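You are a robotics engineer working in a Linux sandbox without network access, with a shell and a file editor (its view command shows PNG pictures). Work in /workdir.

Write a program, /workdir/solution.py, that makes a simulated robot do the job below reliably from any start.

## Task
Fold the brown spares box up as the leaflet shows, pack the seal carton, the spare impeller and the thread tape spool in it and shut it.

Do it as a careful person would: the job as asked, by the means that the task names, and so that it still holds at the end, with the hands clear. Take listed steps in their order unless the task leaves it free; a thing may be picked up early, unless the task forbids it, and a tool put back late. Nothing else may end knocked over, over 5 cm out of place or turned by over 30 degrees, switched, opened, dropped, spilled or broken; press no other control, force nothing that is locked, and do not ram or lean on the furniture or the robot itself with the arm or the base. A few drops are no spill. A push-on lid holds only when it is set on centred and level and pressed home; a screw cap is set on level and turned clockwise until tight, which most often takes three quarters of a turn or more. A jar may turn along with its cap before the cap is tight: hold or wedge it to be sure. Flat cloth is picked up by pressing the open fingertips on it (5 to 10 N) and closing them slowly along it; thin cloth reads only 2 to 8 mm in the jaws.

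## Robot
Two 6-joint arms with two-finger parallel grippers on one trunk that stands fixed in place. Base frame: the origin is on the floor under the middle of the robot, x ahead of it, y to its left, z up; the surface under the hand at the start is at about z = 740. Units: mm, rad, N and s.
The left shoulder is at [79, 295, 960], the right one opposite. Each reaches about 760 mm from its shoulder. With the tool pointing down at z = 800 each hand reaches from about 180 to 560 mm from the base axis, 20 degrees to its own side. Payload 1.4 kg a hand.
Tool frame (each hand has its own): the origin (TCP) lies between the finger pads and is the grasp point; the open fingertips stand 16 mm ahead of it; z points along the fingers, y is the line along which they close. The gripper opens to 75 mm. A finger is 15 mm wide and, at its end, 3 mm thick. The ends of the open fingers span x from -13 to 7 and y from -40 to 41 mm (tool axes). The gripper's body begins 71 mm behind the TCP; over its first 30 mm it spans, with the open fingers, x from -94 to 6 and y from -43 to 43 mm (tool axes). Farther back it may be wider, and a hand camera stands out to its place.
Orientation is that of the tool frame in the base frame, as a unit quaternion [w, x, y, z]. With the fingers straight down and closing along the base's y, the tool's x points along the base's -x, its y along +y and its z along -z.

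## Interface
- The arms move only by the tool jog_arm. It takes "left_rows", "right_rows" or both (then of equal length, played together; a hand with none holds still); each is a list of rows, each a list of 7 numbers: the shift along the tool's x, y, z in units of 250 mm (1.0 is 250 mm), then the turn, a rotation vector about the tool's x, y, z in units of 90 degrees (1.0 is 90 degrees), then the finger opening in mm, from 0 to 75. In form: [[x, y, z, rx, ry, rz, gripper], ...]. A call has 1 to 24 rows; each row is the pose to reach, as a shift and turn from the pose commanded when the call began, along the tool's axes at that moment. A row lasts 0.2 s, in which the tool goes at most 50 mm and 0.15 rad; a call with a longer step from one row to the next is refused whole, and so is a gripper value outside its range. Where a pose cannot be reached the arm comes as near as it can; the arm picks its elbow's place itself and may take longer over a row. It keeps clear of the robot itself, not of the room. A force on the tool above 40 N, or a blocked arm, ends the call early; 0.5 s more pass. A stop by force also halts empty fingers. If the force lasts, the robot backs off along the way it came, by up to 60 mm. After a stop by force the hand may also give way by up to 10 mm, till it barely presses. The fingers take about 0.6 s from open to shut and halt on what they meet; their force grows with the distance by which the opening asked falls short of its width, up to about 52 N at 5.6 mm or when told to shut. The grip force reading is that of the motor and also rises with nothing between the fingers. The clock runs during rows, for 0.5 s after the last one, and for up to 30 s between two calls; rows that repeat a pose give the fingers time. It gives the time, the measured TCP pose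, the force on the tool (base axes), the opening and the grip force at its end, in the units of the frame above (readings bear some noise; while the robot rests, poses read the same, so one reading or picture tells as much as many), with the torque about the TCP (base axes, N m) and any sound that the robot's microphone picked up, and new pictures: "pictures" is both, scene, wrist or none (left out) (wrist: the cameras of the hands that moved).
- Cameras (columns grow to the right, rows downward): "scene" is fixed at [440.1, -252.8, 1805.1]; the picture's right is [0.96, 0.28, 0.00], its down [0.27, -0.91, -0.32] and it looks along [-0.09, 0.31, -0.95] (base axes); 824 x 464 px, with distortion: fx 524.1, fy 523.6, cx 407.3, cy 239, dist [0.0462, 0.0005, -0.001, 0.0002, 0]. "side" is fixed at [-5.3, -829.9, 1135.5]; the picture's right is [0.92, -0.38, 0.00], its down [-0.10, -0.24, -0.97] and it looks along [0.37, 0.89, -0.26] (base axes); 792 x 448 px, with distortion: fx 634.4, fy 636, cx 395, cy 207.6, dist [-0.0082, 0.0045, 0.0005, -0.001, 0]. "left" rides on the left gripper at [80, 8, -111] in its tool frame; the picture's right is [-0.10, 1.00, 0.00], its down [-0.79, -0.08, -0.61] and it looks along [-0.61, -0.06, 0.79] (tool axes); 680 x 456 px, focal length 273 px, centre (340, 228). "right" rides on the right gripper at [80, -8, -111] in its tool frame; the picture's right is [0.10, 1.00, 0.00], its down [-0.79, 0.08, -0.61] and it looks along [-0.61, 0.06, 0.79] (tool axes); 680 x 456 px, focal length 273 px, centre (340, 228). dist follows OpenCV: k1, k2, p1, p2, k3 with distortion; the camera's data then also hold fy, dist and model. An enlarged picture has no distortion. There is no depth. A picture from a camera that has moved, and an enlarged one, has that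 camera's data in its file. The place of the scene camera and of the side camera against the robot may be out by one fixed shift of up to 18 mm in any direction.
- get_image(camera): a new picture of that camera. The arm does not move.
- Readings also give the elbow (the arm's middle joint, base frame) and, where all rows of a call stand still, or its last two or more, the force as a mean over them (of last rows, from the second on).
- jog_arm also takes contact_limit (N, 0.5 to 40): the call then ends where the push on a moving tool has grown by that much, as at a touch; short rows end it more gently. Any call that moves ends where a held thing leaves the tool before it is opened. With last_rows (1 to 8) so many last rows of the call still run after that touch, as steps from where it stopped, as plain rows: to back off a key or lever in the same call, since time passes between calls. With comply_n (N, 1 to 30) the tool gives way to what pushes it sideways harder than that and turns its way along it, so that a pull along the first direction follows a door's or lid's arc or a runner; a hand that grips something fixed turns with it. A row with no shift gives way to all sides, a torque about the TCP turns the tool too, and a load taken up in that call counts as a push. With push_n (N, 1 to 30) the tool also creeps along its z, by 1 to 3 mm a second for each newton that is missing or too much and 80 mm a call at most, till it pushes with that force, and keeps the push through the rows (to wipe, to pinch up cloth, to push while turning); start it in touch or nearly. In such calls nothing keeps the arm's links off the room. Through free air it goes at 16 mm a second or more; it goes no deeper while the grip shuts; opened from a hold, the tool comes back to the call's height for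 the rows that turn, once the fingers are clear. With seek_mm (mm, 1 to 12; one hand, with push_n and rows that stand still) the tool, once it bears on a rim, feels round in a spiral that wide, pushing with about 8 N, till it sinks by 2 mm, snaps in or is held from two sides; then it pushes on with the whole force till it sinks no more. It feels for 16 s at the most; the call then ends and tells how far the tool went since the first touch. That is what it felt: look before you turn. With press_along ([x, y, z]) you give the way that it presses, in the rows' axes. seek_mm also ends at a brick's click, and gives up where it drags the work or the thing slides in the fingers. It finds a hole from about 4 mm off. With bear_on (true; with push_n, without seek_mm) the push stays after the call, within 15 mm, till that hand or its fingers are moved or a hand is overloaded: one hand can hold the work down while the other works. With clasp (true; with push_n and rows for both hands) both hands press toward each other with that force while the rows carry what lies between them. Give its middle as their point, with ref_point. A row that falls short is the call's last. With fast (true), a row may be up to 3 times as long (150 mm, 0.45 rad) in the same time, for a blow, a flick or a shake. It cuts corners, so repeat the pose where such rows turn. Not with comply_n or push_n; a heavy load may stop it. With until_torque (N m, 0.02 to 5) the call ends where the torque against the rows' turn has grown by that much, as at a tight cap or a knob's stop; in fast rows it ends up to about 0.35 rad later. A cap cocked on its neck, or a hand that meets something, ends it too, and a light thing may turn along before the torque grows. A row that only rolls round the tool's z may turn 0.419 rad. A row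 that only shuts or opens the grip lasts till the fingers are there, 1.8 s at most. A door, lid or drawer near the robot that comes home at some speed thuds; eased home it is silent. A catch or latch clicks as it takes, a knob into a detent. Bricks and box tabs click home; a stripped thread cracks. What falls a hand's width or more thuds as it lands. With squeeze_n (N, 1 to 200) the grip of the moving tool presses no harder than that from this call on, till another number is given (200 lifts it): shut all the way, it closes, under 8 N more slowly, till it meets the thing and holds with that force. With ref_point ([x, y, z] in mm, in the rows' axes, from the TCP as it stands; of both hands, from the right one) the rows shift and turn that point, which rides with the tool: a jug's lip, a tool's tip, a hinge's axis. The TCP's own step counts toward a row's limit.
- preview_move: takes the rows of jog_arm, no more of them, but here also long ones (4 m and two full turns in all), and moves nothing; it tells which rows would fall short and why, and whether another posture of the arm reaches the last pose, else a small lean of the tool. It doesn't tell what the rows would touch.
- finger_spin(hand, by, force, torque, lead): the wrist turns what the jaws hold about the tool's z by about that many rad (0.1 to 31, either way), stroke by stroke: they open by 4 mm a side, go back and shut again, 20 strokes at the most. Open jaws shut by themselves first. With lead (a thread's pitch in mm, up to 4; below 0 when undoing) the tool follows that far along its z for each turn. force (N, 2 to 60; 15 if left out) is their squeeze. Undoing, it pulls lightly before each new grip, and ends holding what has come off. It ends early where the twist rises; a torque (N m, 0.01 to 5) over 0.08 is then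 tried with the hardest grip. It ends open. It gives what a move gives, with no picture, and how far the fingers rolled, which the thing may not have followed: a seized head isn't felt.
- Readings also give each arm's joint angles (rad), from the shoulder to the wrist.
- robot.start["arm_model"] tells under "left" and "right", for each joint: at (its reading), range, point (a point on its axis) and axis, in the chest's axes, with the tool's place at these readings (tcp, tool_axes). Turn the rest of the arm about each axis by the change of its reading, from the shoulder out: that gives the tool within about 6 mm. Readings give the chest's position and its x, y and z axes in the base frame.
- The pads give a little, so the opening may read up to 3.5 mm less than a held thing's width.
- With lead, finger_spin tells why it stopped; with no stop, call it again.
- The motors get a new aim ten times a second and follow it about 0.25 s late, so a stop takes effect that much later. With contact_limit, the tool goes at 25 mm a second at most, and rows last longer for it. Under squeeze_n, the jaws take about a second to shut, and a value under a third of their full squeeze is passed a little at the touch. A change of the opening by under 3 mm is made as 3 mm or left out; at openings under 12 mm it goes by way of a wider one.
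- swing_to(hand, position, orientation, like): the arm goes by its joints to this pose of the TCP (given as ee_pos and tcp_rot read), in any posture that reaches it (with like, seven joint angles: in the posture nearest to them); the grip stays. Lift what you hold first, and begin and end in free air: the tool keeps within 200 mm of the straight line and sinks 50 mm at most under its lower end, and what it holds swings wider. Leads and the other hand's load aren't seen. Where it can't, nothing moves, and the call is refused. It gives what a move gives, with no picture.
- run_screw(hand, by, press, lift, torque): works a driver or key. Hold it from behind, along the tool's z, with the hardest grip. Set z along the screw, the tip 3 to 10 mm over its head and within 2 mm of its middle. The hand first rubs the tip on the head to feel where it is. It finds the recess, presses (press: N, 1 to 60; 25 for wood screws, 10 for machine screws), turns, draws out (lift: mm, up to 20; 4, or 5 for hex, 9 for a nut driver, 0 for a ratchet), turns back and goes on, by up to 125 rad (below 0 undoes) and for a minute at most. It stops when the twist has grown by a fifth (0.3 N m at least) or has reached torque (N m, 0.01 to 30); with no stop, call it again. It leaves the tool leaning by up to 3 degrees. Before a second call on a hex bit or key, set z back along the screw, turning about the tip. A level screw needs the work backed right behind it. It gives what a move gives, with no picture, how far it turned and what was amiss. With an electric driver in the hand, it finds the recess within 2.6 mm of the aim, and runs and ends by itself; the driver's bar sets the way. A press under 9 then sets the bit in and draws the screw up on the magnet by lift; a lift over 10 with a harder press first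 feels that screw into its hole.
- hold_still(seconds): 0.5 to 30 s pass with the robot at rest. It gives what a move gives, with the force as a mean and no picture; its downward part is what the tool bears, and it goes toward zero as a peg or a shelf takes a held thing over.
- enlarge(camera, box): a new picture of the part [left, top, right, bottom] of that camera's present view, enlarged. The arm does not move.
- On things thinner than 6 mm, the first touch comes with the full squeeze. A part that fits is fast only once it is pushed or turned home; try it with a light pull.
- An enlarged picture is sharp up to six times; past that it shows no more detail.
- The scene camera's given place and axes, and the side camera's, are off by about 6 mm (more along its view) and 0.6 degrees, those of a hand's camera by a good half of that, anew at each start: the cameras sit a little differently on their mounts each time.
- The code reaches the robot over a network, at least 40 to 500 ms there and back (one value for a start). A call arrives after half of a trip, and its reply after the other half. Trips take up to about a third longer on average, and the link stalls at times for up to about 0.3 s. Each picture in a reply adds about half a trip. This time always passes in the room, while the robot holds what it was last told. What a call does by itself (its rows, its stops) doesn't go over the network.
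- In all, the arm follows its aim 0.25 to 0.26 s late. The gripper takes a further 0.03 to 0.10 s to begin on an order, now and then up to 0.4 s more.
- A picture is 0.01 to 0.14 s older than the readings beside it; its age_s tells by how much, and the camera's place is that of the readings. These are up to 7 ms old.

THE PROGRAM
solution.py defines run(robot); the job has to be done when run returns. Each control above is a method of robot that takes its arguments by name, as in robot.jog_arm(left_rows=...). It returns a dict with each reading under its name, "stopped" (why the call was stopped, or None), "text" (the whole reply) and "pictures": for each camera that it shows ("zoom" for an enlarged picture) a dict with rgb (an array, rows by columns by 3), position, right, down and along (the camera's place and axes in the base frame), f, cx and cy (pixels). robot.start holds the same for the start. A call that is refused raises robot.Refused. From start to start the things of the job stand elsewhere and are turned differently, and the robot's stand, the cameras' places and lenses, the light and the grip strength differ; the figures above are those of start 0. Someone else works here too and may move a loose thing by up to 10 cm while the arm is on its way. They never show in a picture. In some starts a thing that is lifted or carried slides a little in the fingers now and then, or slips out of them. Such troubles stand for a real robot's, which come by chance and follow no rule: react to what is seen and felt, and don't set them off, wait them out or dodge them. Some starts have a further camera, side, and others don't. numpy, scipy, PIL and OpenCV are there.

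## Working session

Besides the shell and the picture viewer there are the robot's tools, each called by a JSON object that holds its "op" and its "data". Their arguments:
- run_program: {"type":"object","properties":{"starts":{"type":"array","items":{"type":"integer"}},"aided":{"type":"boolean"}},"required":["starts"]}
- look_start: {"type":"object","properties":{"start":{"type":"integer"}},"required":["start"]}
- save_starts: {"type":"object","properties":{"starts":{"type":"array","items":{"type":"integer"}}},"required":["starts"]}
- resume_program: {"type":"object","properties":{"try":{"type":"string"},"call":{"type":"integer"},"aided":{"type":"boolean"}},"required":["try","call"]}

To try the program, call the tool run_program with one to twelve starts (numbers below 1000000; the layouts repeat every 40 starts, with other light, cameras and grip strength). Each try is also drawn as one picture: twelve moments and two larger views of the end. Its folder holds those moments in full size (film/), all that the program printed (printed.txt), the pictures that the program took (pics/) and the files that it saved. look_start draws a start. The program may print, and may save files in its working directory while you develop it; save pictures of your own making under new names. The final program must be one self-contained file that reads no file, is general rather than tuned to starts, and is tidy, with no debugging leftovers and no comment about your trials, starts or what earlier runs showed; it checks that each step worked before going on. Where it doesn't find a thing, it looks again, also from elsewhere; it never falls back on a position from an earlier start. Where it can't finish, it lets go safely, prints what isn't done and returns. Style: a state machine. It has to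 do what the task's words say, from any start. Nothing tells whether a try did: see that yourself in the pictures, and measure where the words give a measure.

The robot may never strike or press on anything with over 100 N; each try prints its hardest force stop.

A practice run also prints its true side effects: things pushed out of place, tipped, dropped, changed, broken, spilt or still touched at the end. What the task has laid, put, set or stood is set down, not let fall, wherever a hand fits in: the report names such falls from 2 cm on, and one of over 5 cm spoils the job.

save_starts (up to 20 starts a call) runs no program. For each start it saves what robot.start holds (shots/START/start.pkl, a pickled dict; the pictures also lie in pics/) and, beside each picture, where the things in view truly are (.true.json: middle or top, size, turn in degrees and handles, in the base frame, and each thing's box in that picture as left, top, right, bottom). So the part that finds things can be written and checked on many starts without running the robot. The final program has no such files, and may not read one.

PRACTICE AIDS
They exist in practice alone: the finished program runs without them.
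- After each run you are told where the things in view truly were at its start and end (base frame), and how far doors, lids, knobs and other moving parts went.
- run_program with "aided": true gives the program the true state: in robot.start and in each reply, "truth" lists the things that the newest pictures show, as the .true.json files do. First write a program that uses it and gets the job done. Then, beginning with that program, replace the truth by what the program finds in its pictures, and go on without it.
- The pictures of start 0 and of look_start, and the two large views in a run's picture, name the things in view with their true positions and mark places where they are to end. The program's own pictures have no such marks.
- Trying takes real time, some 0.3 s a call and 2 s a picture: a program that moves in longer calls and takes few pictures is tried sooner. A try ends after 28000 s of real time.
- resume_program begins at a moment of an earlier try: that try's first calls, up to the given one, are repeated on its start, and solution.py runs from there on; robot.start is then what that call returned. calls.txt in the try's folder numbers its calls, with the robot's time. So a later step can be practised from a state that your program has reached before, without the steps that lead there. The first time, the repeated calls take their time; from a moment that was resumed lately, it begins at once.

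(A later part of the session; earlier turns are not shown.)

```bash
cd /workdir && cat stub.py && cat build.py && cat dry.py && grep -n "# dev" core.py sv.py job.py
```

```text
import sys; sys.path.insert(0,'/workdir')
from jd import *
def run(robot):
    J,d=start(robot); J.GOES=7
    go(J)
"""python build.py -> final.py (one file); python build.py s also copies it to solution.py"""
import re,sys,ast,shutil
HEAD='''"""Folds the spares box, packs the three parts in it and shuts it.

The arms are soft and their readings are off, so a Kalman filter keeps track of the joints' offsets, the cameras'
mounts, the box's place and its creases from the card's outline in the pictures. For each step a planner picks a
hand, a grasp and a place for the box. A state machine takes the steps in the leaflet's order and checks each one.
"""
import re
from collections import Counter
from contextlib import suppress
from enum import Enum
from itertools import compress, islice, product

import cv2
import numpy as np
from scipy.ndimage import distance_transform_edt, map_coordinates
from scipy.sparse import csr_matrix
from scipy.sparse.csgraph import dijkstra
from scipy.spatial import cKDTree
from scipy.spatial.transform import Rotation
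'''
def body(fn):
    L=open(fn).read().split('\n'); i=max(k for k,l in enumerate(L) if l.startswith(('import ','from ')))
    return '\n'.join(L[i+1:]).strip('\n')
s=HEAD+'\n'+'\n\n\n'.join(body(f) for f in('core.py','sv.py','job.py'))+'\n'
s=s.replace("    def note(self, *args, **options):\n        pass\n\n","")
s='\n'.join(l for l in s.split('\n') if not re.match(r'\s*(self\.note\(|self\.label \+?= |view\.fit = )',l) and not l.endswith('# dev'))
assert 'note(' not in s.replace('note_failure(','') and '.label' not in s
ast.parse(s); open('final.py','w').write(s); print(len(s.split('\n')),'lines')
if 's' in sys.argv: shutil.copy('final.py','solution.py')
"""python dry.py layout [v]: whole job with a fake robot (no vision, no physics)"""
import sys,pickle,json,runpy,os,io,contextlib,glob,time
from jd import *
class Fake:
    class Refused(Exception): pass
    def __init__(s,n):
        s.start=pickle.load(open(f'/workdir/shots/{n}/start.pkl','rb')); s.start['stopped']=None; s.T={}
        for fn in glob.glob(f'/workdir/shots/{n}/pics/*.true.json'): s.T.update({t['name']:t for t in json.load(open(fn))['things']})
        s.k={h:Chain(s.start,h) for h in HANDS}; s.q={h:s.k[h].q0.copy() for h in s.k}; s.cmd={h:s.k[h].links(s.q[h])[:2] for h in s.k}; s.g={h:75 for h in s.k}; s.n=0; s.least=8; s.sq=200
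    def rep(s):
        r=dict(s.start); s.n+=1; r['text']='heard: click, click'
        for h in s.k:
            p,R=s.k[h].links(s.q[h])[:2]; r[h+'_ee_pos']=p; r[h+'_tcp_rot']=np.roll(Rotation.from_matrix(R).as_quat(),1); r[h+'_joint angles']=np.insert(s.q[h],2,0); r[h+'_finger_gap']=s.g[h]
        return r
    def jog_arm(s,**k):
        for h in s.k:
            p0,R0=s.cmd[h]; prev=np.zeros(7)
            for r in k.get(h+'_rows',[]):
                r=np.array(r)
                assert np.linalg.norm(r[:3]-prev[:3])*250<50 and np.linalg.norm(log_rot(exp_rot(r[3:6]*np.pi/2)@exp_rot(prev[3:6]*np.pi/2).T))<.15, ('step',h,r-prev)
                prev=r; s.cmd[h]=p,R=(p0+R0@r[:3]*250,R0@exp_rot(r[3:6]*np.pi/2)); q=s.k[h].solve(p+16*R[:,2],R,-.03)
                if q is None: raise Trouble(f'FAKE reach {h} {p}')
                s.q[h]=q; s.sq=k.get('squeeze_n',getattr(s,'sq',200)) if 1 else 0; s.g[h]=max(r[6],s.least)+12*(s.__dict__['sq']<9.5)
        return s.rep()
    def __getattr__(s,n): return lambda **k: s.rep()
def patch(F,n):
    Rig.glance=Rig.overview=lambda *a:None; Belief.explain=lambda *a:1; Folder.has_card=lambda *a:True; Rig.settle=lambda *a:None
    def survey(s):
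        r=s.rig; b=F.T['brown spares box']; r.belief.x[Belief.BOX]=[*b['centre'][:2],rad(b['yaw'])]
        v=r.view(F.start['pictures']['scene'],'scene')
        for h in HANDS: r.park(h)
        s.map_bench(v); e,L=pickle.load(open('/workdir/state/env.pkl','rb'))[n]; s.bench[:,0]=e,e+620
        for p in s.parts: t=F.T[p.name]; s.put_down(p,np.array([*t['centre'][:2],rad(t['yaw']-90)]))
        for h in HANDS: list(islice(s.box_views(h),1)) or print('no viewpoint',h); r.park(h)
    Scout.survey=survey
    def spot(s,view):
        for p in s.parts:
            if p.spot is not None: p.place=np.zeros(3)
            if p.place is None and hasattr(p,'pulled'): s.put_down(p,p.pulled); del p.pulled
        return s.parts
    Scout.spot_parts=spot
    pick,rel,pull=getattr(Carrier,'_o',None) or (Carrier.pick,Carrier.release,Carrier.pull); Carrier._o=pick,rel,pull
    def p2(s,h,part,take): F.least=np.ptp(part.corners@heading(take.direction+90)); pick(s,h,part,take)
    def r2(s,*a): F.least=8; rel(s,*a)
    def u2(s,part): part.pulled=part.place+80*unit([*(60,-300)-part.place[:2],0]); pull(s,part)
    Carrier.pick,Carrier.release,Carrier.pull=p2,r2,u2
def one(n,verbose=False):
    F=Fake(n); patch(F,n); f=io.StringIO(); t=time.time(); log=[]
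    J,d=start(F,aided=False); J.GOES=8
    def note(*a,**k):
        if a[0]=='plan': log.append(a[2][0].split()[-1][:4]+'.'+a[1][0])
        if a[0]=='slide': log.append(f'>{"S" if a[2][0]=="hold" else ""}({a[3][0]:.0f},{a[3][1]:.0f},{a[4]%360:.0f})')
        if a[0] in('aside',' pulled'): log.append(a[0].strip().upper())
        print(*a)
    Folder.note=Carrier.note=staticmethod(note); STOP[0]=lambda J:J.state is State.RECOVER
    with contextlib.redirect_stdout(sys.stdout if verbose else f): go(J)
    return f"{n} {' '.join(log)} {[l for l in f.getvalue().splitlines() if l.startswith(('While','Not','no '))]} {F.n}c {time.time()-t:.0f}s"
if __name__=='__main__':
    if 'v' in sys.argv: print(one(int(sys.argv[1]),True))
    else:
        from multiprocessing import Pool
        with Pool(2,maxtasksperchild=1) as p:
            for l in p.imap(one,map(int,sys.argv[1:])): print(l,flush=True)
job.py:807:        self.variant = getattr(self, 'variant', 0) + 1  # dev
job.py:808:        gap = 75 if self.variant % 4 == 0 else width + 7  # dev
job.py:828:        moments = [tilting_moment()]  # dev
job.py:830:        if gap > 74: rig.move(hand, self.leg(way.pose(middle, 1, tilt), grip=width + 14, rows=2), dict(grip=width + 9, rows=2))  # dev
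job.py:831:        else: rig.move(hand, self.leg(way.pose(middle, 1, tilt), rows=2))  # dev
job.py:832:        moments += [tilting_moment()]  # dev
job.py:834:        moments += [tilting_moment()]  # dev
job.py:836:        gaps, level = [gap], tilt  # dev
job.py:842:            gaps.append(arm.gap)  # dev
```

```bash
cd /workdir && (python dry.py $(seq 0 39) > d3.txt 2>&1 &) ; sed -n 560,960p job.py
```

```text
        return cKDTree(np.vstack([panel_points(self.rig.belief.angles()) @ R.T + t, *things])), cKDTree(self.planner.resting[other(hand)])

    def worth(self, hand, poses, gap, trees):
        """How easily a hand gets to these poses; 0 if it does not."""
        q, slack = self.rig.arms[hand].chain.inverse(*map(np.array, zip(*poses)), self.rig.belief.offsets(hand))
        room = slack.min() > .03 and min(self.rig.clearance(hand, k, gap, trees, False) for k in q)
        return (min(100 * slack.min(), 25) + 1.5 * min(room, 20)) * (room > 6)

    def takes(self, hand, part, place, leans, trees, crosswise=False):
        """The ways in which a hand can take a part at a place, the best first."""
        takes = [Take(direction, lean) for lean in leans for direction in range(0, 360, 15 if part.is_round else 90 if crosswise else 180)]
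        worth = [self.worth(hand, [take.pose(place), take.pose(place, self.ABOVE)], 75, trees) for take in takes]
        order = np.argsort([.3 * abs(take.lean) - w for take, w in zip(takes, worth)])
        return [takes[i] for i in order if worth[i]]

    def confirm(self, hand, part):
        """Looks from the hand whether the part still lies where it was."""
        before = part.place
        if part not in self.scout.spot_parts(self.rig.glance(hand)):
            self.scout.put_down(part, None)
            raise Trouble(f'the {part.name} is not where it was')
        if np.linalg.norm((part.place - before) * [1, 1, 50]) > 25:
            raise Trouble(f'the {part.name} has been moved')

    def pick(self, hand, part, take):
        rig, arm = self.rig, self.rig.arms[hand]
        rig.park(other(hand))
        rig.travel(hand, *take.pose(part.place, self.ABOVE), 75)
        self.confirm(hand, part)
        place = part.place
        tip, R = take.pose(place)
        rig.move(hand, dict(tip=tip + 35 * Z, R=R), dict(tip=tip + 5 * Z, step=8))
        rig.settle(hand, 1.5)
        rig.move(hand, dict(tip=tip, step=2), dict(grip=0, rows=7), squeeze_n=rig.PART_SQUEEZE)
        self.note(' picked', part.name, place[:2], take.direction, take.lean, hand=hand, truth=True)
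        self.scout.put_down(part, None)
        if not -9 < arm.gap - np.ptp(part.corners @ heading(take.direction + 90)) < 4:
            raise Trouble(f'the {part.name} is not between the fingers')
        arm.load = (part.points(place) - tip) @ R + TIP * Z
        rig.move(hand, dict(tip=tip + 34 * Z, step=10))
        self.still_holds(hand, part)

    def still_holds(self, hand, part):
        if self.rig.arms[hand].gap < 25:
            raise Trouble(f'the {part.name} has slipped out of the fingers')

    def release(self, hand, gap, up):
        arm = self.rig.arms[hand]
        arm.grip, arm.load = arm.gap, None
        self.rig.move(hand, dict(grip=gap), dict(rows=3), squeeze_n=200)
        self.rig.move(hand, dict(tip=self.rig.tip(hand)[0] + up * Z, step=10))

    def set_down(self, hand, part, take, place):
        self.rig.travel(hand, *take.pose(place, 34), 0)
        self.still_holds(hand, part)
        self.rig.move(hand, dict(tip=take.pose(place, 8)[0], step=10), dict(tip=take.pose(place, -1)[0], step=3))
        self.release(hand, 75, self.ABOVE)
        self.scout.put_down(part, place)
        self.confirm(hand, part)

    def move_aside(self, part):
        """Lays a part far to the right, where it is out of the way and handy to pack; False if no hand can take it."""
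        (x0, y0), (x1, y1) = self.scout.bench
        spots = np.mgrid[y0 + 60:y1 - 60:25, x0 + 55:x1 - 55:25].reshape(2, -1).T[:, ::-1]
        for hand in HANDS[::-1]:
            trees, foot = self.trees(hand, part), self.rig.arms[hand].chain.foot
            takes = self.takes(hand, part, part.place, (-25, -12, 0, 15, 25, 35, 44), trees, True)
            for spot in spots[trees[0].query(np.insert(spots, 2, BENCH, axis=1))[0] > 75] if takes else ():
                for take, swerve in product(takes[:4], (0, 45, -45, 90, -90)):
                    place = np.array([*spot, np.arctan2(*(foot[:2] - spot)[::-1]) + rad(swerve - take.direction)])
                    if all(self.worth(hand, [t.pose(place), t.pose(place, self.ABOVE)], 75, trees) > 42
                           for t in (take, Take(take.direction * part.is_round, 15))):
                        self.note('aside', hand, part.name, place[:2])
                        self.pick(hand, part, take)
                        self.set_down(hand, part, take, place)
                        return True
        return False

    def pull(self, part):
        """Draws a part that lies too far off nearer under the shut fingertips."""
        rig, hand = self.rig, self.scout.nearer_hand(part.points(part.place).mean(0))
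        trees, home = self.trees(hand, part), unit([*rig.arms[hand].chain.foot[:2] - part.place[:2], 0])

        def poses(R):
            tip = np.array([*part.place[:2], BENCH + part.height]) + (15 if part.height < 20 else 4) * home
            return [(tip + 35 * Z + 20 * home, R), (tip, R), (tip + 80 * home, R), (tip + 80 * home + 50 * Z, R)]

        turns = [upright(home, lean) @ turn(Z, rad(roll)) for lean in (48, 54, 60) for roll in (-90, -65, 65, 90)]
        worth = [self.worth(hand, poses(R), 0, trees) for R in turns]
        if not max(worth):
            raise Trouble(f'the {part.name} is out of reach')
        R = turns[np.argmax(worth)]
        rig.park(other(hand))
        rig.travel(hand, *poses(R)[0], 75)
        self.confirm(hand, part)
        _, on, nearer, off = (tip for tip, _ in poses(R))
        rig.move(hand, dict(tip=on + 14 * Z, grip=0, rows=5))
        rig.settle(hand, 2)
        rig.move(hand, dict(tip=on - 1.5 * Z, step=3), dict(force=-4 * Z, rows=2), dict(tip=nearer, force=1.5 * home - 4 * Z, step=6),
                 dict(force=0 * Z, rows=2), dict(tip=off, step=10), dict(grip=75, rows=3))
        self.note(' pulled', part.name, hand=hand, truth=True)
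        self.scout.put_down(part, None)
        self.scout.spot_parts(rig.glance(hand))

    def clear_away(self):
        """Moves aside that part which lies most in the way; False if there is none left."""
        loose = [part for part in self.scout.parts if part.place is not None and part.spot is None and not part.moved_aside]
        for part in sorted(loose, key=lambda part: np.linalg.norm(part.place[:2] - (400, 50))):
            part.moved_aside = True
            if self.move_aside(part):
                return True
        return False


class Folder:
    """The steps that are done on the box."""

    def __init__(self, rig, scout):
        self.rig, self.belief, self.scout, self.planner = rig, rig.belief, scout, Planner(rig, scout)
        self.carrier = Carrier(rig, scout, self.planner)
        self.outcomes = ()
        self.tight = []     # sides that may be in a wing's way

    def note(self, *args, **options):
        pass

    def leg(self, pose, **options):
        R, t = self.belief.box()
        return dict(tip=R @ pose[0] + t, R=R @ pose[1], **options)

    def local(self, point):
        R, t = self.belief.box()
        return (point - t) @ R

    def miss(self, hand, pose):
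        """How far the fingertips are from a pose, in the box frame."""
        return self.local(self.rig.tip(hand)[0]) - pose[0]

    def insist(self, hand, pose, direction):
        """Pushes harder along a direction of the box frame while a crease holds the fingertips back; gives by how much."""
        force, extra = self.rig.arms[hand].force, 0
        for _ in range(4):
            short = -self.miss(hand, pose) @ direction
            if short < 1.5 or extra > 3.5:
                break
            extra = min(extra + .3 + .2 * short, 4)
            self.rig.move(hand, dict(force=force + extra * self.belief.box()[0] @ direction, rows=2), dict())
        return extra

    def approach(self, hand, pose, grip):
        """Goes to a pose by the box and looks at it from there."""
        self.rig.travel(hand, **self.leg(pose), grip=grip)
        before = self.belief.x[Belief.BOX].copy()
        self.check(hand)
        if np.linalg.norm(self.planner.change(before, self.belief.x[Belief.BOX]) * Planner.LEVER) > 22:
            raise Trouble('the box has been moved')

    def check(self, hand, guesses=({},)):
        found = self.belief.explain([self.rig.glance(hand)], guesses)
        if not found:
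            raise Trouble('the box does not look as expected')
        return found

    def has_card(self, hand):
        return 1 < self.rig.arms[hand].gap < 5

    def prepare(self, ways, holding=()):
        """Chooses how to do a step, having first slid the box to where it can be done."""
        planner, self.outcomes, self.planner.chosen = self.planner, (), []
        wanted, ways, holding = len(holding), planner.clear_of_box(ways), planner.clear_of_box(holding)
        if not ways or wanted and not holding:
            raise Trouble('the box leaves the hand no room')
        planner.pair(ways, holding)
        for count in range(10):
            self.scout.spot_parts(self.rig.overview())
            planner.map_room()
            choice = planner.at(self.belief.x[Belief.BOX], ways, holding, .07 if count else .12)
            if choice:
                self.note('plan', choice[0], choice[1].label, choice[2] and choice[2].label)
                self.rig.park(other(choice[0]))
                self.outcomes = choice[1].outcomes
                planner.chosen = [(hand, way) for hand, way in zip((choice[0], other(choice[0])), choice[1:]) if way]
                return choice
            route = planner.station(ways, holding, .22) or planner.station(ways, holding, .14)
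            if not route and self.carrier.clear_away():
                continue
            route = route or planner.station(ways, holding, .09)
            if route:
                self.slide(*planner.carrier(route))
            elif planner.failed:
                planner.failed = []
            else:
                break
        raise Trouble('there is no place at which the hands reach the box')

    def slide(self, goal, hand, way):
        """Slides the box over the bench: by a standing side, or under two fingertips while it is flat."""
        rig, by_side = self.rig, isinstance(way, Grasp)
        self.note('slide', hand, way.label, goal[:2], deg(goal[2]))
        self.rig.park(other(hand))
        if by_side:
            self.approach(hand, way.pose(40), way.GAP)
            way.angles = self.belief.angles()
            if way.angles['F'] > 80:        # a side that is left leaning inward would catch the lid's wing
                way.angles[way.name] = 87
            rig.move(hand, self.leg(way.pose(), step=10), dict(grip=0, rows=5))
            if not self.has_card(hand):
                raise Trouble('the side is not between the fingers')
        else:
            self.hold(hand, way, 5)
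        rows, path = [], self.planner.path(goal)
        force = 0 * Z if by_side else 2 * unit([*(path[-1] - path[0])[:2], 0]) - 5 * Z
        for place in path[1:]:
            self.belief.x[Belief.BOX] = place
            rows += rig.line(hand, **self.leg(way.pose()), force=force)
        rig.play(hand, rows)
        if by_side:
            rig.move(hand, dict(rows=2), dict(grip=30, rows=4), self.leg(way.pose(45)), dict(grip=75, rows=2))
        else:
            rig.move(hand, dict(rows=2), dict(force=-2 * Z, rows=4))
            self.let_go(hand, way)
        self.measure(hand)

    def ease_out(self, name):
        hand, way, _ = self.prepare(side_grasps([name], self.belief.angles()))
        self.slide(self.belief.x[Belief.BOX].copy(), hand, way)

    def hold(self, hand, way, press=12):
        self.approach(hand, way.pose(30), way.GAP)
        self.rig.move(hand, self.leg(way.pose(6)), self.leg(way.pose(-2), step=3))
        self.rig.move(hand, self.leg(way.pose(), force=-press * Z))
        self.belief.box_nudged(4, 1)

    def let_go(self, hand, way):
        self.rig.move(hand, dict(force=0 * Z), self.leg(way.pose(30)))
        self.belief.box_nudged(3, 1)

    def measure(self, hand, spread=8, otherwise=(), **expected):
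        """Looks how far the creases stand after a step that may also have nudged the box."""
        self.belief.expect(spread, **expected)
        self.belief.box_nudged()
        found = self.check(hand, [{}, *otherwise])
        self.note(' seen', {n: f'{self.belief.angles()[n]:.0f}+-{self.belief.spread(n):.1f}' for n in expected}, f'fit {found:.2f}', truth=True)

    def pinch(self, hand, way):
        """Lifts the edge of a flat panel so that it stays off the bench."""
        rig, arm, width, tilt = self.rig, self.rig.arms[hand], way.width, -4
        self.variant = getattr(self, 'variant', 0) + 1  # dev
        gap = 75 if self.variant % 4 == 0 else width + 7  # dev
        middle = width + 4.5 - gap / 2

        def tilting_moment():
            moment = arm.moment - np.cross(TIP * arm.pose[1][:, 2] / 1000, arm.felt)
            return -moment @ self.belief.box()[0] @ way.axis

        def rolled(tilt):
            pose = way.pose(middle - gap / 2, 3, tilt, -gap / 2)
            return self.leg(pose, force=-7 / max(np.hypot(*pose[1][:2, 2]), .44) * Z, point=-way.outer * gap / 2 * Y)

        self.approach(hand, way.pose(middle, 30, tilt), 75)
        rig.move(hand, self.leg(way.pose(middle, 8, tilt), grip=gap, rows=3), self.leg(way.pose(middle, -1.5, tilt), step=3))
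        rig.move(hand, self.leg(way.pose(middle, 1, tilt), force=-16 * Z))
        for count in range(16):     # until both fingertips bear
            outer_bears = tilting_moment() <= -.004 * gap
            if count and not outer_bears:
                break
            tilt += .5 if outer_bears else -2
            rig.move(hand, self.leg(way.pose(middle, 1, tilt), rows=2))
        moments = [tilting_moment()]  # dev
        tilt -= .5 * (tilting_moment() > .1)
        if gap > 74: rig.move(hand, self.leg(way.pose(middle, 1, tilt), grip=width + 14, rows=2), dict(grip=width + 9, rows=2))  # dev
        else: rig.move(hand, self.leg(way.pose(middle, 1, tilt), rows=2))  # dev
        moments += [tilting_moment()]  # dev
        rig.move(hand, dict(grip=width - 10, rows=8), squeeze_n=9 * arm.eased)      # less than makes the inner finger slide
        moments += [tilting_moment()]  # dev
        gap, middle = arm.gap, (self.local(rig.tip(hand)[0]) - way.origin) @ way.out - 2
        gaps, level = [gap], tilt  # dev
        for goal, step in ((6, 1.2), (20, 3), (32, 3), (Pinch.TILT, 4)):
            if arm.gap < width - 8:
                break
            rig.move(hand, *map(rolled, between(tilt, goal, step)))
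            tilt = goal
            gaps.append(arm.gap)  # dev
        else:
            rig.dwell(6)
        self.note('pinched', 'wide' if self.variant % 4 == 0 else 'narrow', way.name, level, count, round(arm.eased, 2), *moments, gaps, truth=True)
        if tilt > 20:
            rig.move(hand, *map(rolled, between(tilt, 20, 5)))
        arm.grip = arm.gap
        rig.move(hand, dict(grip=75, force=0 * Z, rows=3), self.leg(way.pose(middle - gap / 2, 25, min(tilt, 15), -37)),
                 self.leg(way.pose(5, 45, 5, -37)), squeeze_n=200)
        likely = (18, 0) if tilt > 20 else (0, 18)
        self.measure(hand, 6, [{way.name: likely[1]}], **{way.name: likely[0]})

    def scoop(self, hand, way):
        """Gets the outer finger under a lifted edge and shuts the jaws; gives how far from the crease the tips are."""
        rig, tilt, angle = self.rig, way.SCOOP, self.belief.angles()[way.name]
        edge_x, edge_w = way.width * cos(angle), way.width * sin(angle)
        depth = min((edge_w - 5) / cos(tilt), 20)
        x, w, radius = edge_x + depth * sin(tilt), edge_w - depth * cos(tilt), way.width - depth

        def outer_tip(x, w, **options):
            return self.leg(way.pose(x, w, tilt, 16), **options)

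        self.approach(hand, way.pose(x + 22, edge_w + 20, tilt, 16), 32)
        rig.move(hand, outer_tip(x + 10, w + 4, step=8), outer_tip(x + 6, w, step=4))
        rig.settle(hand, 1.5)
        rig.move(hand, outer_tip(x - 1, w, step=3))
        rig.settle(hand)
        rig.move(hand, dict(grip=4, rows=4), dict(), squeeze_n=10)
        rig.move(hand, self.leg(way.polar(radius - 1, 90 + tilt), step=4), dict(grip=0), dict(rows=2), squeeze_n=200)
        return radius

    def swing(self, hand, way):
        """Takes a lifted panel by its faces and bends it so far that it stays nearly upright."""
        rig, radius = self.rig, self.scoop(hand, way)
        top = way.top if way.width - radius > 10 else 75       # a shallow hold only serves to raise the edge further
        angle, held = 90 + way.SCOOP, self.has_card(hand)
        if held:
            rig.move(hand, *[self.leg(way.polar(radius, a), force=-np.interp(a, [100, 130], [3, 6]) * Z)
                             for a in between(angle, top, 4)])
            rig.dwell(12 if top > 120 else 5)
            self.note(' held', way.width - radius, hand=hand, truth=True)
            angle = max(springs_back_to(top), angle)
            rig.move(hand, *[self.leg(way.polar(radius, a), force=0 * Z) for a in between(top, angle, 4)])
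        rig.move(hand, dict(grip=24, rows=4), self.leg(way.polar(way.width + 15, angle)), self.leg(way.viewing(), grip=75))
        if held and way.name in 'LR' and top == way.FULL:      # the ears have rubbed on the walls beside them
            self.belief.expect(4, **{way.name + ear: -11 for ear in 'FB'})
        self.measure(hand, 6, [{way.name: a} for a in (0, 20, 40, 62)], **{way.name: springs_back_to(top) if held else 20})
        return held and top == way.top

    def lift_edge(self, hand, way):
        for _ in range(6):
            if way.width * sin(self.belief.angles()[way.name]) > 12.5:
                return
            self.pinch(hand, way)
        raise Trouble(f'the edge of panel {way.name} does not come up')

    def stand(self, names):
        """Stands up whichever of these panels is handiest; the first side may only be raised enough to turn the box by."""
        angles, tops = self.belief.angles(), [Swing.FULL] + [Swing.PART] * (not self.planner.standing_sides())
        hand, way, _ = self.prepare([(Swing if angles[name] > 17 else Stand)(name, side, lean, top) for name in names
                                     for side in (1, -1) for lean in (-12, 0, 12, 25, 35)
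                                     for top in ([Swing.FLAP] if name == 'flap' else tops)])
        for _ in range(3):
            self.lift_edge(hand, way)
            if self.swing(hand, way):
                return

    def lift_inner_wall(self):
        hand, way, _ = self.prepare([Pinch('I', side, lean) for side in (1, -1) for lean in (-12, 0, 12, 25, 35)])
        self.lift_edge(hand, way)

    def turn_an_ear(self, names):
        angles = self.belief.angles()
        spots = [150, 205] + ([-85, -150] if angles['I'] < 5 else [100])
        hand, way, hold = self.prepare([EarTurn(name, angles, flip, lean) for name in names for flip in (1, -1)
                                        for lean in (-12, 0, 12)], holds(*spots))
        self.rig.park(hand)
        self.hold(other(hand), hold)
        self.turn_ear(hand, way)
        self.let_go(other(hand), hold)

    def turn_ear(self, hand, way):
        rig, side = self.rig, way.name[0]
        self.approach(hand, way.first(40), 62)
        way.angles = self.belief.angles()
        start, rest = way.start(), springs_back_to(way.TOP)
        rig.move(hand, self.leg(way.first(), step=10), dict(grip=0, rows=7))
        rig.move(hand, self.leg(way.at(start), rows=2), *[self.leg(way.at(a)) for a in between(start, way.TOP, 5)])
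        self.rig.dwell(12)
        self.note(' turned', hand=hand, truth=True)
        blocked = np.linalg.norm(self.miss(hand, way.at(way.TOP))) > 6
        rig.move(hand, *[self.leg(way.at(a)) for a in between(way.TOP, rest, 5)])
        rig.move(hand, dict(grip=24, rows=4), self.leg(way.at(rest, 40)), dict(grip=75, rows=2))
        self.measure(hand, 3, **{way.name: rest - 15 * blocked, side: way.SIDE})
        if blocked:
            self.planner.note_failure()

    def raise_wall(self, hand, way):
        rig, radius, inward = self.rig, self.scoop(hand, way.inner), self.belief.box()[0] @ Y
        if not self.has_card(hand):
            raise Trouble('the inner wall is not between the fingers')
        rig.move(hand, *[self.leg(way.by_inner_wall(*k[:2], radius), force=k[2] * inward - k[3] * Z) for k in filled_in(way.RISE, 5)])
        self.note(' rise', hand=hand, truth=True)
        extra = self.insist(hand, way.by_inner_wall(*way.RISE[-1, :2], radius), Y)
        rig.dwell(7)
        self.note(' risen', extra, hand=hand, truth=True)
        rig.move(hand, dict(force=0 * Z, rows=3), *[self.leg(way.by_inner_wall(wall, 20, radius)) for wall in between(85, way.RAISED, 6)])
        rig.move(hand, dict(grip=30, rows=4), self.leg(way.by_inner_wall(way.RAISED, 20, 72), step=12),
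                 self.leg(way.deep(way.RAISED, way.FLAT, 80), grip=75, rows=3))
        self.belief.expect(1.5, T=2)
        self.measure(hand, 5, F=way.RAISED, I=26)

    def break_top(self, hand, way):
        """With the jaws nearly in line with the wall, their depth does not hang on how the creases stand."""
        rig, wall, Rb = self.rig, np.clip(self.belief.angles()['F'], 45, 58), self.belief.box()[0]
        self.approach(hand, way.deep(wall, way.FLAT, 80), 75)
        pose, deeper = way.deep(wall, way.FLAT), 0
        for count in range(4):      # the closing jaws may ride up on the bent inner wall
            rig.move(hand, dict(grip=30 if count else 75, rows=3), self.leg(way.deep(wall, way.FLAT, -deeper), step=10))
```

```bash
cd /workdir && sed -n 960,1311p job.py
```

```text
            rig.move(hand, dict(grip=30 if count else 75, rows=3), self.leg(way.deep(wall, way.FLAT, -deeper), step=10))
            rig.settle(hand)
            rig.move(hand, dict(grip=4, rows=8), dict(rows=2), dict(grip=0), dict(rows=2))
            short = -self.miss(hand, pose) @ pose[1][:, 2]
            self.note(' deep', deeper, short, self.miss(hand, pose), hand=hand, truth=True)
            if -2.5 < short < 1.4:
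                break
            deeper = np.clip(deeper + .7 * short, -2, 4)

        def legs(*path):
            return [self.leg(way.deep(w, t), force=push * Rb @ (sin(w) * way.out - cos(w) * Z)) for w, t, push in filled_in(path, 10)]

        rig.move(hand, *legs((wall, way.FLAT, 2), ((wall + way.LOW) / 2, 55, 6), (way.LOW, way.TOP, 6)))
        rig.dwell(10)
        self.note(' top', hand=hand, truth=True)
        rig.move(hand, *legs((way.LOW, way.TOP, 6), (*way.AGAIN, -2)))
        rig.dwell(3)
        self.note(' again', hand=hand, truth=True)
        rig.move(hand, *legs((*way.AGAIN, -2), (45, 58, 0)), dict(grip=36, rows=4), self.leg(way.deep(45, 62, 80)), dict(grip=75, rows=2))
        self.measure(hand, F=42, T=50, I=22)

    def tuck(self, hand, way):
        """Rolls the inner wall over and squeezes it against the front wall until its tabs click into their slots."""
        rig, self.rig.clicks = self.rig, 0
        self.approach(hand, way.behind(self.belief.angles()['F'], 10, 60), 75)
        wall, inward = self.belief.angles()['F'], self.belief.box()[0] @ Y
        rig.move(hand, self.leg(way.behind(wall, 10), step=10))
        rig.settle(hand, 2)
        rig.move(hand, self.leg(way.behind(wall), step=4), *[
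            self.leg(way.behind(a), force=min(1 + (a - wall) / 10, way.TUCK[0, 3]) * inward) for a in between(wall, 90, 5)])
        stiff = 1 + self.insist(hand, way.behind(90), Y) / way.TUCK[0, 3]
        self.note(' up', stiff, self.miss(hand, way.behind(90)), hand=hand, truth=True)
        for stage in zip(way.TUCK, way.TUCK[1:]):
            rig.move(hand, *[self.leg(way.astride(*k[:3]), grip=k[2], force=stiff * (k[3] * inward - k[4] * Z)) for k in filled_in(stage, 6)])
        self.note(' roll', self.miss(hand, way.astride(*way.TUCK[-1, :3])), hand=hand, truth=True)
        self.clamp(hand, way)

    def clamp(self, hand, way):
        """Squeezes the inner wall over its slots. The jaws then take a light hold; pressed down, they slip and drag the tabs in."""
        rig = self.rig
        rig.move(hand, self.leg(way.astride(9, 0, 12), grip=12, force=0 * Z, rows=10), dict(rows=2))
        self.note(' clamp', hand=hand, truth=True)
        for squeeze in (12, 18):
            if rig.clicks:
                break
            rig.move(hand, dict(grip=15, rows=3), self.leg(way.astride(16, 0, 12), rows=3), squeeze_n=200)
            rig.move(hand, dict(grip=0, rows=7), squeeze_n=squeeze)
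            for push in (16, 22, 26, 29, 32):
                if not rig.clicks:
                    rig.move(hand, dict(force=-push * Z), dict(rows=4))
            self.note(' drag', squeeze, rig.arms[hand].force[2], hand=hand, truth=True)
            rig.move(hand, dict(force=0 * Z))
        rig.move(hand, self.leg(way.pose(-3.5, 12, 0), grip=40 if rig.clicks else 75, rows=5), self.leg(way.pose(-3.5, 80, 0), step=10),
                 dict(grip=75, rows=2), squeeze_n=200)
        self.measure(hand, 1 if rig.clicks else 8, way.outcomes[-5:], **way.LOCKED)

    def roll(self):
        hand, way, hold = self.prepare([Roll(side, lean) for side in (1, -1) for lean in (0, 10)], holds(100, 150))
        self.rig.park(hand)
        self.hold(other(hand), hold)
        if self.belief.angles()['T'] < 35 and self.belief.angles()['F'] < 12:
            self.raise_wall(hand, way)
        if self.belief.angles()['T'] < 35 and self.belief.angles()['F'] > 12:
            self.break_top(hand, way)
        if self.belief.angles()['T'] > 35 and self.belief.angles()['F'] < 75:
            self.tuck(hand, way)
        if self.belief.angles()['F'] > 75 and not self.rig.clicks:
            self.approach(hand, way.pose(-3.5, 80, 0), 75)
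            self.rig.move(hand, self.leg(way.pose(-3.5, 9, 0), grip=36, step=10))
            self.clamp(hand, way)
        self.let_go(other(hand), hold)

    def grasp_wall(self, hand, way):
        self.approach(hand, way.pose(45), way.GAP)
        self.rig.move(hand, self.leg(way.pose(), step=10), dict(grip=0, rows=5))
        if not 6 < self.rig.arms[hand].gap < 14:
            raise Trouble('the front wall is not between the fingers')
        self.rig.move(hand, self.leg(way.pose(), force=-5 * Z))
        self.belief.box_nudged(4, 2)

    def release_wall(self, hand, way):
        self.rig.move(hand, dict(force=0 * Z), dict(grip=26, rows=4), self.leg(way.pose(32), step=12))

    def lift_lid(self):
        rig, angles = self.rig, self.belief.angles()
        hand, way, hold = self.prepare([Lift(name, angles, flip, lean) for name in ('LW', 'RW') for flip in (1, -1)
                                        for lean in (-35, -20, 0, 20, 35)], wall_grasps())
        self.rig.park(hand)
        self.grasp_wall(other(hand), hold)
        self.approach(hand, way.pose(40), way.GAP)
        way.angles, rest = self.belief.angles(), springs_back_to(way.TOP)
        rig.move(hand, self.leg(way.pose(), step=10), dict(grip=0, rows=5))
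        if not self.has_card(hand):
            raise Trouble('the wing is not between the fingers')
        rig.move(hand, *[self.leg(way.pose(B=a, lid=0)) for a in between(way.angles['B'], way.TOP, 4)])
        self.rig.dwell(10)
        self.note(' lifted', hand=hand, truth=True)
        rig.move(hand, *[self.leg(way.pose(B=a, lid=0)) for a in between(way.TOP, rest, 4)])
        rig.move(hand, dict(grip=24, rows=4), self.leg(way.pose(40, B=rest)), dict(grip=75, rows=2))
        self.release_wall(other(hand), hold)
        self.measure(hand, B=rest, lid=0)

    def push_lid(self, hand, way, path):
        """Gives how far the fingertips end from where they should, in the box frame."""
        Rb = self.belief.box()[0]
        for a, b in zip(path, path[1:]):
            steps = np.linspace(a, b, int(np.abs(np.subtract(b, a) / [5, 5, 5, 7]).max()) + 2)[1:]
            self.rig.move(hand, *[self.leg(way.at(*k), grip=k[3], force=Rb @ way.push(*k), point=way.rear * k[3] / 2 * Y) for k in steps])
            self.note(' lid', b, self.miss(hand, way.at(*b)), hand=hand, truth=True)
        return self.miss(hand, way.at(*path[-1]))

    def push_lid_upright(self):
        """One hand holds the front wall while the other pushes the back wall and the lid up against the ears."""
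        rig, angles = self.rig, self.belief.angles()
        hand, way, hold = self.prepare([Shut(angles, side, lean, u) for side in (1, -1) for u in (-25, 0, 25) for lean in (-12, 0, 12, 25)], wall_grasps())
        rig.park(hand)
        self.grasp_wall(other(hand), hold)
        self.approach(hand, way.at(*way.start, 70), 75)
        angles = self.belief.angles()
        start = np.array([angles['B'], angles['lid'], -35, 75])
        rig.move(hand, self.leg(way.at(*start - [3, 0, 0, 0]), step=10))
        self.push_lid(hand, way, [start, *way.RAISE[1:]])
        rig.dwell(5)
        return hand, way, hold

    def raise_back_wall(self):
        hand, way, hold = self.push_lid_upright()
        rest = (44, 0, -35, 75)
        self.push_lid(hand, way, [*way.RAISE[:0:-1], rest])
        self.rig.move(hand, self.leg(way.at(*rest, 70), force=0 * Z, step=10))
        self.release_wall(other(hand), hold)
        self.measure(hand, B=48, lid=0)

    def pack(self, part):
        rig, scout, carrier = self.rig, self.scout, self.carrier

        def takes(hand, lean):
            return carrier.takes(hand, part, part.place, [lean], carrier.trees(hand, part))

        others = cKDTree(np.vstack([[0, 0, 1e3]] + [p.points(p.spot) - BENCH * Z for p in scout.parts if p.spot is not None]))
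        hands = {lean: [hand for hand in HANDS if takes(hand, lean)] for lean in (0, 15, 24)}
        ways = [Put(part, direction, lean, hands[lean], others) for lean in hands if hands[lean]
                for direction in range(0, 360, 15 if part.is_round else 180)]
        ways = [way for way in ways if way.fits]
        if not ways:
            return carrier.move_aside(part) or carrier.pull(part)
        hand, way, _ = self.prepare(ways)
        place, take = part.place, next(iter(takes(hand, way.take.lean)), None)
        if take is None:
            return None
        carrier.pick(hand, part, take)
        try:
            self.approach(hand, way.pose(way.ABOVE), 0)
        except Trouble:
            carrier.set_down(hand, part, take, place)
            raise
        carrier.still_holds(hand, part)
        rig.move(hand, self.leg(way.pose(way.ABOVE - 6)), self.leg(way.pose(30), step=8))
        rig.settle(hand)
        rig.move(hand, self.leg(way.pose(5), step=6), self.leg(way.pose(4, way.final), step=3))
        rig.settle(hand, 2)
        rig.move(hand, self.leg(way.pose(-1, way.final), step=3))
        self.note(' put', part.name, way.final, hand=hand, truth=True)
        carrier.release(hand, way.gap, way.ABOVE)
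        self.belief.box_nudged(2, 1)
        rig.move(hand, dict(grip=75, rows=2))
        R, t = self.belief.box()
        scout.put_down(part, (R @ way.final + t) * [1, 1, 0] + self.belief.x[Belief.BOX][2] * Z, way.final)
        if part not in scout.spot_parts(rig.glance(hand)):
            scout.put_down(part, None)
        self.note(' packed', part.name, part.spot, truth=True)

    def shut(self):
        rig = self.rig
        hand, way, hold = self.push_lid_upright()
        path = way.CLOSE.copy()
        too_high = self.push_lid(hand, way, path[:4])[2]        # then the jaws lie nearer to the crease and have to shut further
        path[4:7, 3] = np.clip(path[3, 3] - 1.3 * too_high - 2 * self.planner.failures(hand, way), 22, path[3, 3])
        ahead = self.push_lid(hand, way, path[3:5])[1]
        self.release_wall(other(hand), hold)
        rig.park(other(hand))
        if self.push_lid(hand, way, path[4:6])[1] > ahead + 7:
            self.tight = ['L', 'R']
            self.push_lid(hand, way, path[5:1:-1])
            raise Trouble('a wing does not go in')
        if self.push_lid(hand, way, path[5:7])[2] > 6:
            self.push_lid(hand, way, path[6:3:-1])
            raise Trouble('the flap does not go in')
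        self.push_lid(hand, way, path[6:9])
        self.press_lid(hand, way)

    def press_lid(self, hand, way):
        """Holds the lid down for a while, so that its creases take a set."""
        rig, down = self.rig, way.CLOSE[-1]
        self.push_lid(hand, way, way.CLOSE[-2:])
        rig.move(hand, self.leg(way.at(*down), force=-8 * Z))
        rig.dwell(15)
        self.note(' pressed', hand=hand, truth=True)
        rig.move(hand, dict(force=0 * Z, rows=3), self.leg(way.at(*down, 12), step=2), self.leg(way.at(*down, 70), grip=75, step=6))
        self.measure(hand, 3, way.outcomes[-3:-1], **way.SHUT)

    def shut_fully(self):
        hand, way, _ = self.prepare([PressShut(self.belief.angles(), side, lean, 0) for side in (1, -1) for lean in (-12, 0, 12, 25)])
        self.approach(hand, way.at(*way.CLOSE[-2], 50), 75)
        self.press_lid(hand, way)


# ---------------------------------------------------------------- the state machine

class State(Enum):
    SURVEY = 'finding the blank and the parts'
    SIDES = 'standing the sides up'
    BACK_EARS = 'turning the back ears in'
    FRONT_EARS = 'turning the front ears in'
    FRONT_WALL = 'rolling the front wall over the ears'
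    WINGS = 'folding the wings and the flap'
    BACK_WALL = 'raising the back wall'
    PACK = 'packing the parts'
    SHUT = 'shutting the lid'
    RECOVER = 'letting go and looking anew'
    DONE = 'done'


class Job:
    """Each state checks whether its step is done and passes on, or else has a go at it and stays."""

    GOES = 14       # in any one state

    def __init__(self, robot):
        self.rig = Rig(robot)
        self.belief, self.scout = self.rig.belief, Scout(self.rig)
        self.folder = Folder(self.rig, self.scout)
        self.state = self.interrupted = State.SURVEY
        self.goes = Counter()

    def run(self):
        while self.state is not State.DONE:
            self.goes[self.state] += 1
            if self.goes[self.state] > self.GOES * (2 if self.state is State.RECOVER else 1):
                return self.give_up()
            try:
                self.state = getattr(self, self.state.name.lower())()
            except (Trouble, self.rig.robot.Refused) as trouble:
                print(f'While {self.state.value}: {trouble}.')
                if self.state is not State.RECOVER:
                    self.interrupted = self.state
                    self.folder.planner.note_failure()
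                self.state = State.RECOVER
        print('The box is folded, packed and shut.')

    def short_of(self, **angles):
        return [name for name, angle in angles.items() if self.belief.angles()[name] < angle]

    def survey(self):
        self.scout.survey()
        return State.SIDES

    def sides(self):
        names = self.short_of(L=83, R=83)
        if not names:
            return State.BACK_EARS
        self.folder.stand(names)
        return State.SIDES

    def back_ears(self):
        names = self.short_of(LB=76, RB=76)
        if not names:
            return State.FRONT_EARS
        self.folder.turn_an_ear(names)
        return State.BACK_EARS

    def front_ears(self):
        names = self.short_of(LF=76, RF=76)
        if not names:
            return State.FRONT_WALL
        if len(names) == 2 and self.short_of(I=14):     # later the ears would be in the hand's way
            self.folder.lift_inner_wall()
        else:
            self.folder.turn_an_ear(names)
        return State.FRONT_EARS

    def front_wall(self):
        if self.rig.clicks and not self.short_of(F=82):
            self.belief.expect(.5, **Roll.LOCKED, L=89.7, R=89.7, LF=89.6, RF=89.6)
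            return State.WINGS
        self.folder.roll()
        return State.FRONT_WALL

    def wings(self):
        names = self.short_of(LW=82, RW=82, flap=62)
        if not names:
            return State.BACK_WALL
        self.folder.stand(names)
        return State.WINGS

    def back_wall(self):
        if self.short_of(B=14):
            self.folder.lift_lid()
        elif self.short_of(B=36):
            self.folder.raise_back_wall()
        else:
            return State.PACK
        return State.BACK_WALL

    def pack(self):
        for part in self.scout.parts:
            self.scout.locate(part)
            if part.spot is None:
                self.folder.pack(part)
                return State.PACK
        self.scout.count_packed()
        return State.PACK if any(part.spot is None for part in self.scout.parts) else State.SHUT

    def shut(self):
        if any(part.spot is None for part in self.scout.parts):
            return State.PACK
        if self.folder.tight:
            self.folder.ease_out(self.folder.tight.pop())
            return State.SHUT
        if self.short_of(B=78, lid=74):
            self.folder.shut()
            return State.SHUT
        if self.short_of(B=83, lid=88):
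            self.folder.shut_fully()
            return State.SHUT
        for hand in HANDS:
            self.rig.park(hand)
        return State.DONE

    def let_go(self):
        last = self.rig.last_moved
        for hand in (last, other(last)):
            self.rig.back_off(hand)
        for hand in (last, other(last)):
            self.rig.park(hand)

    def recover(self):
        self.let_go()
        if self.interrupted is not State.SURVEY:
            self.scout.look_round(self.folder.outcomes)
        return self.interrupted

    def give_up(self):
        with suppress(Trouble, self.rig.robot.Refused):
            self.let_go()
        steps = list(State)[:-2]
        first = steps.index(self.interrupted if self.state is State.RECOVER else self.state)
        print('Not done:', '; '.join(state.value for state in steps[first:]))


def run(robot):
    Job(robot).run()
```

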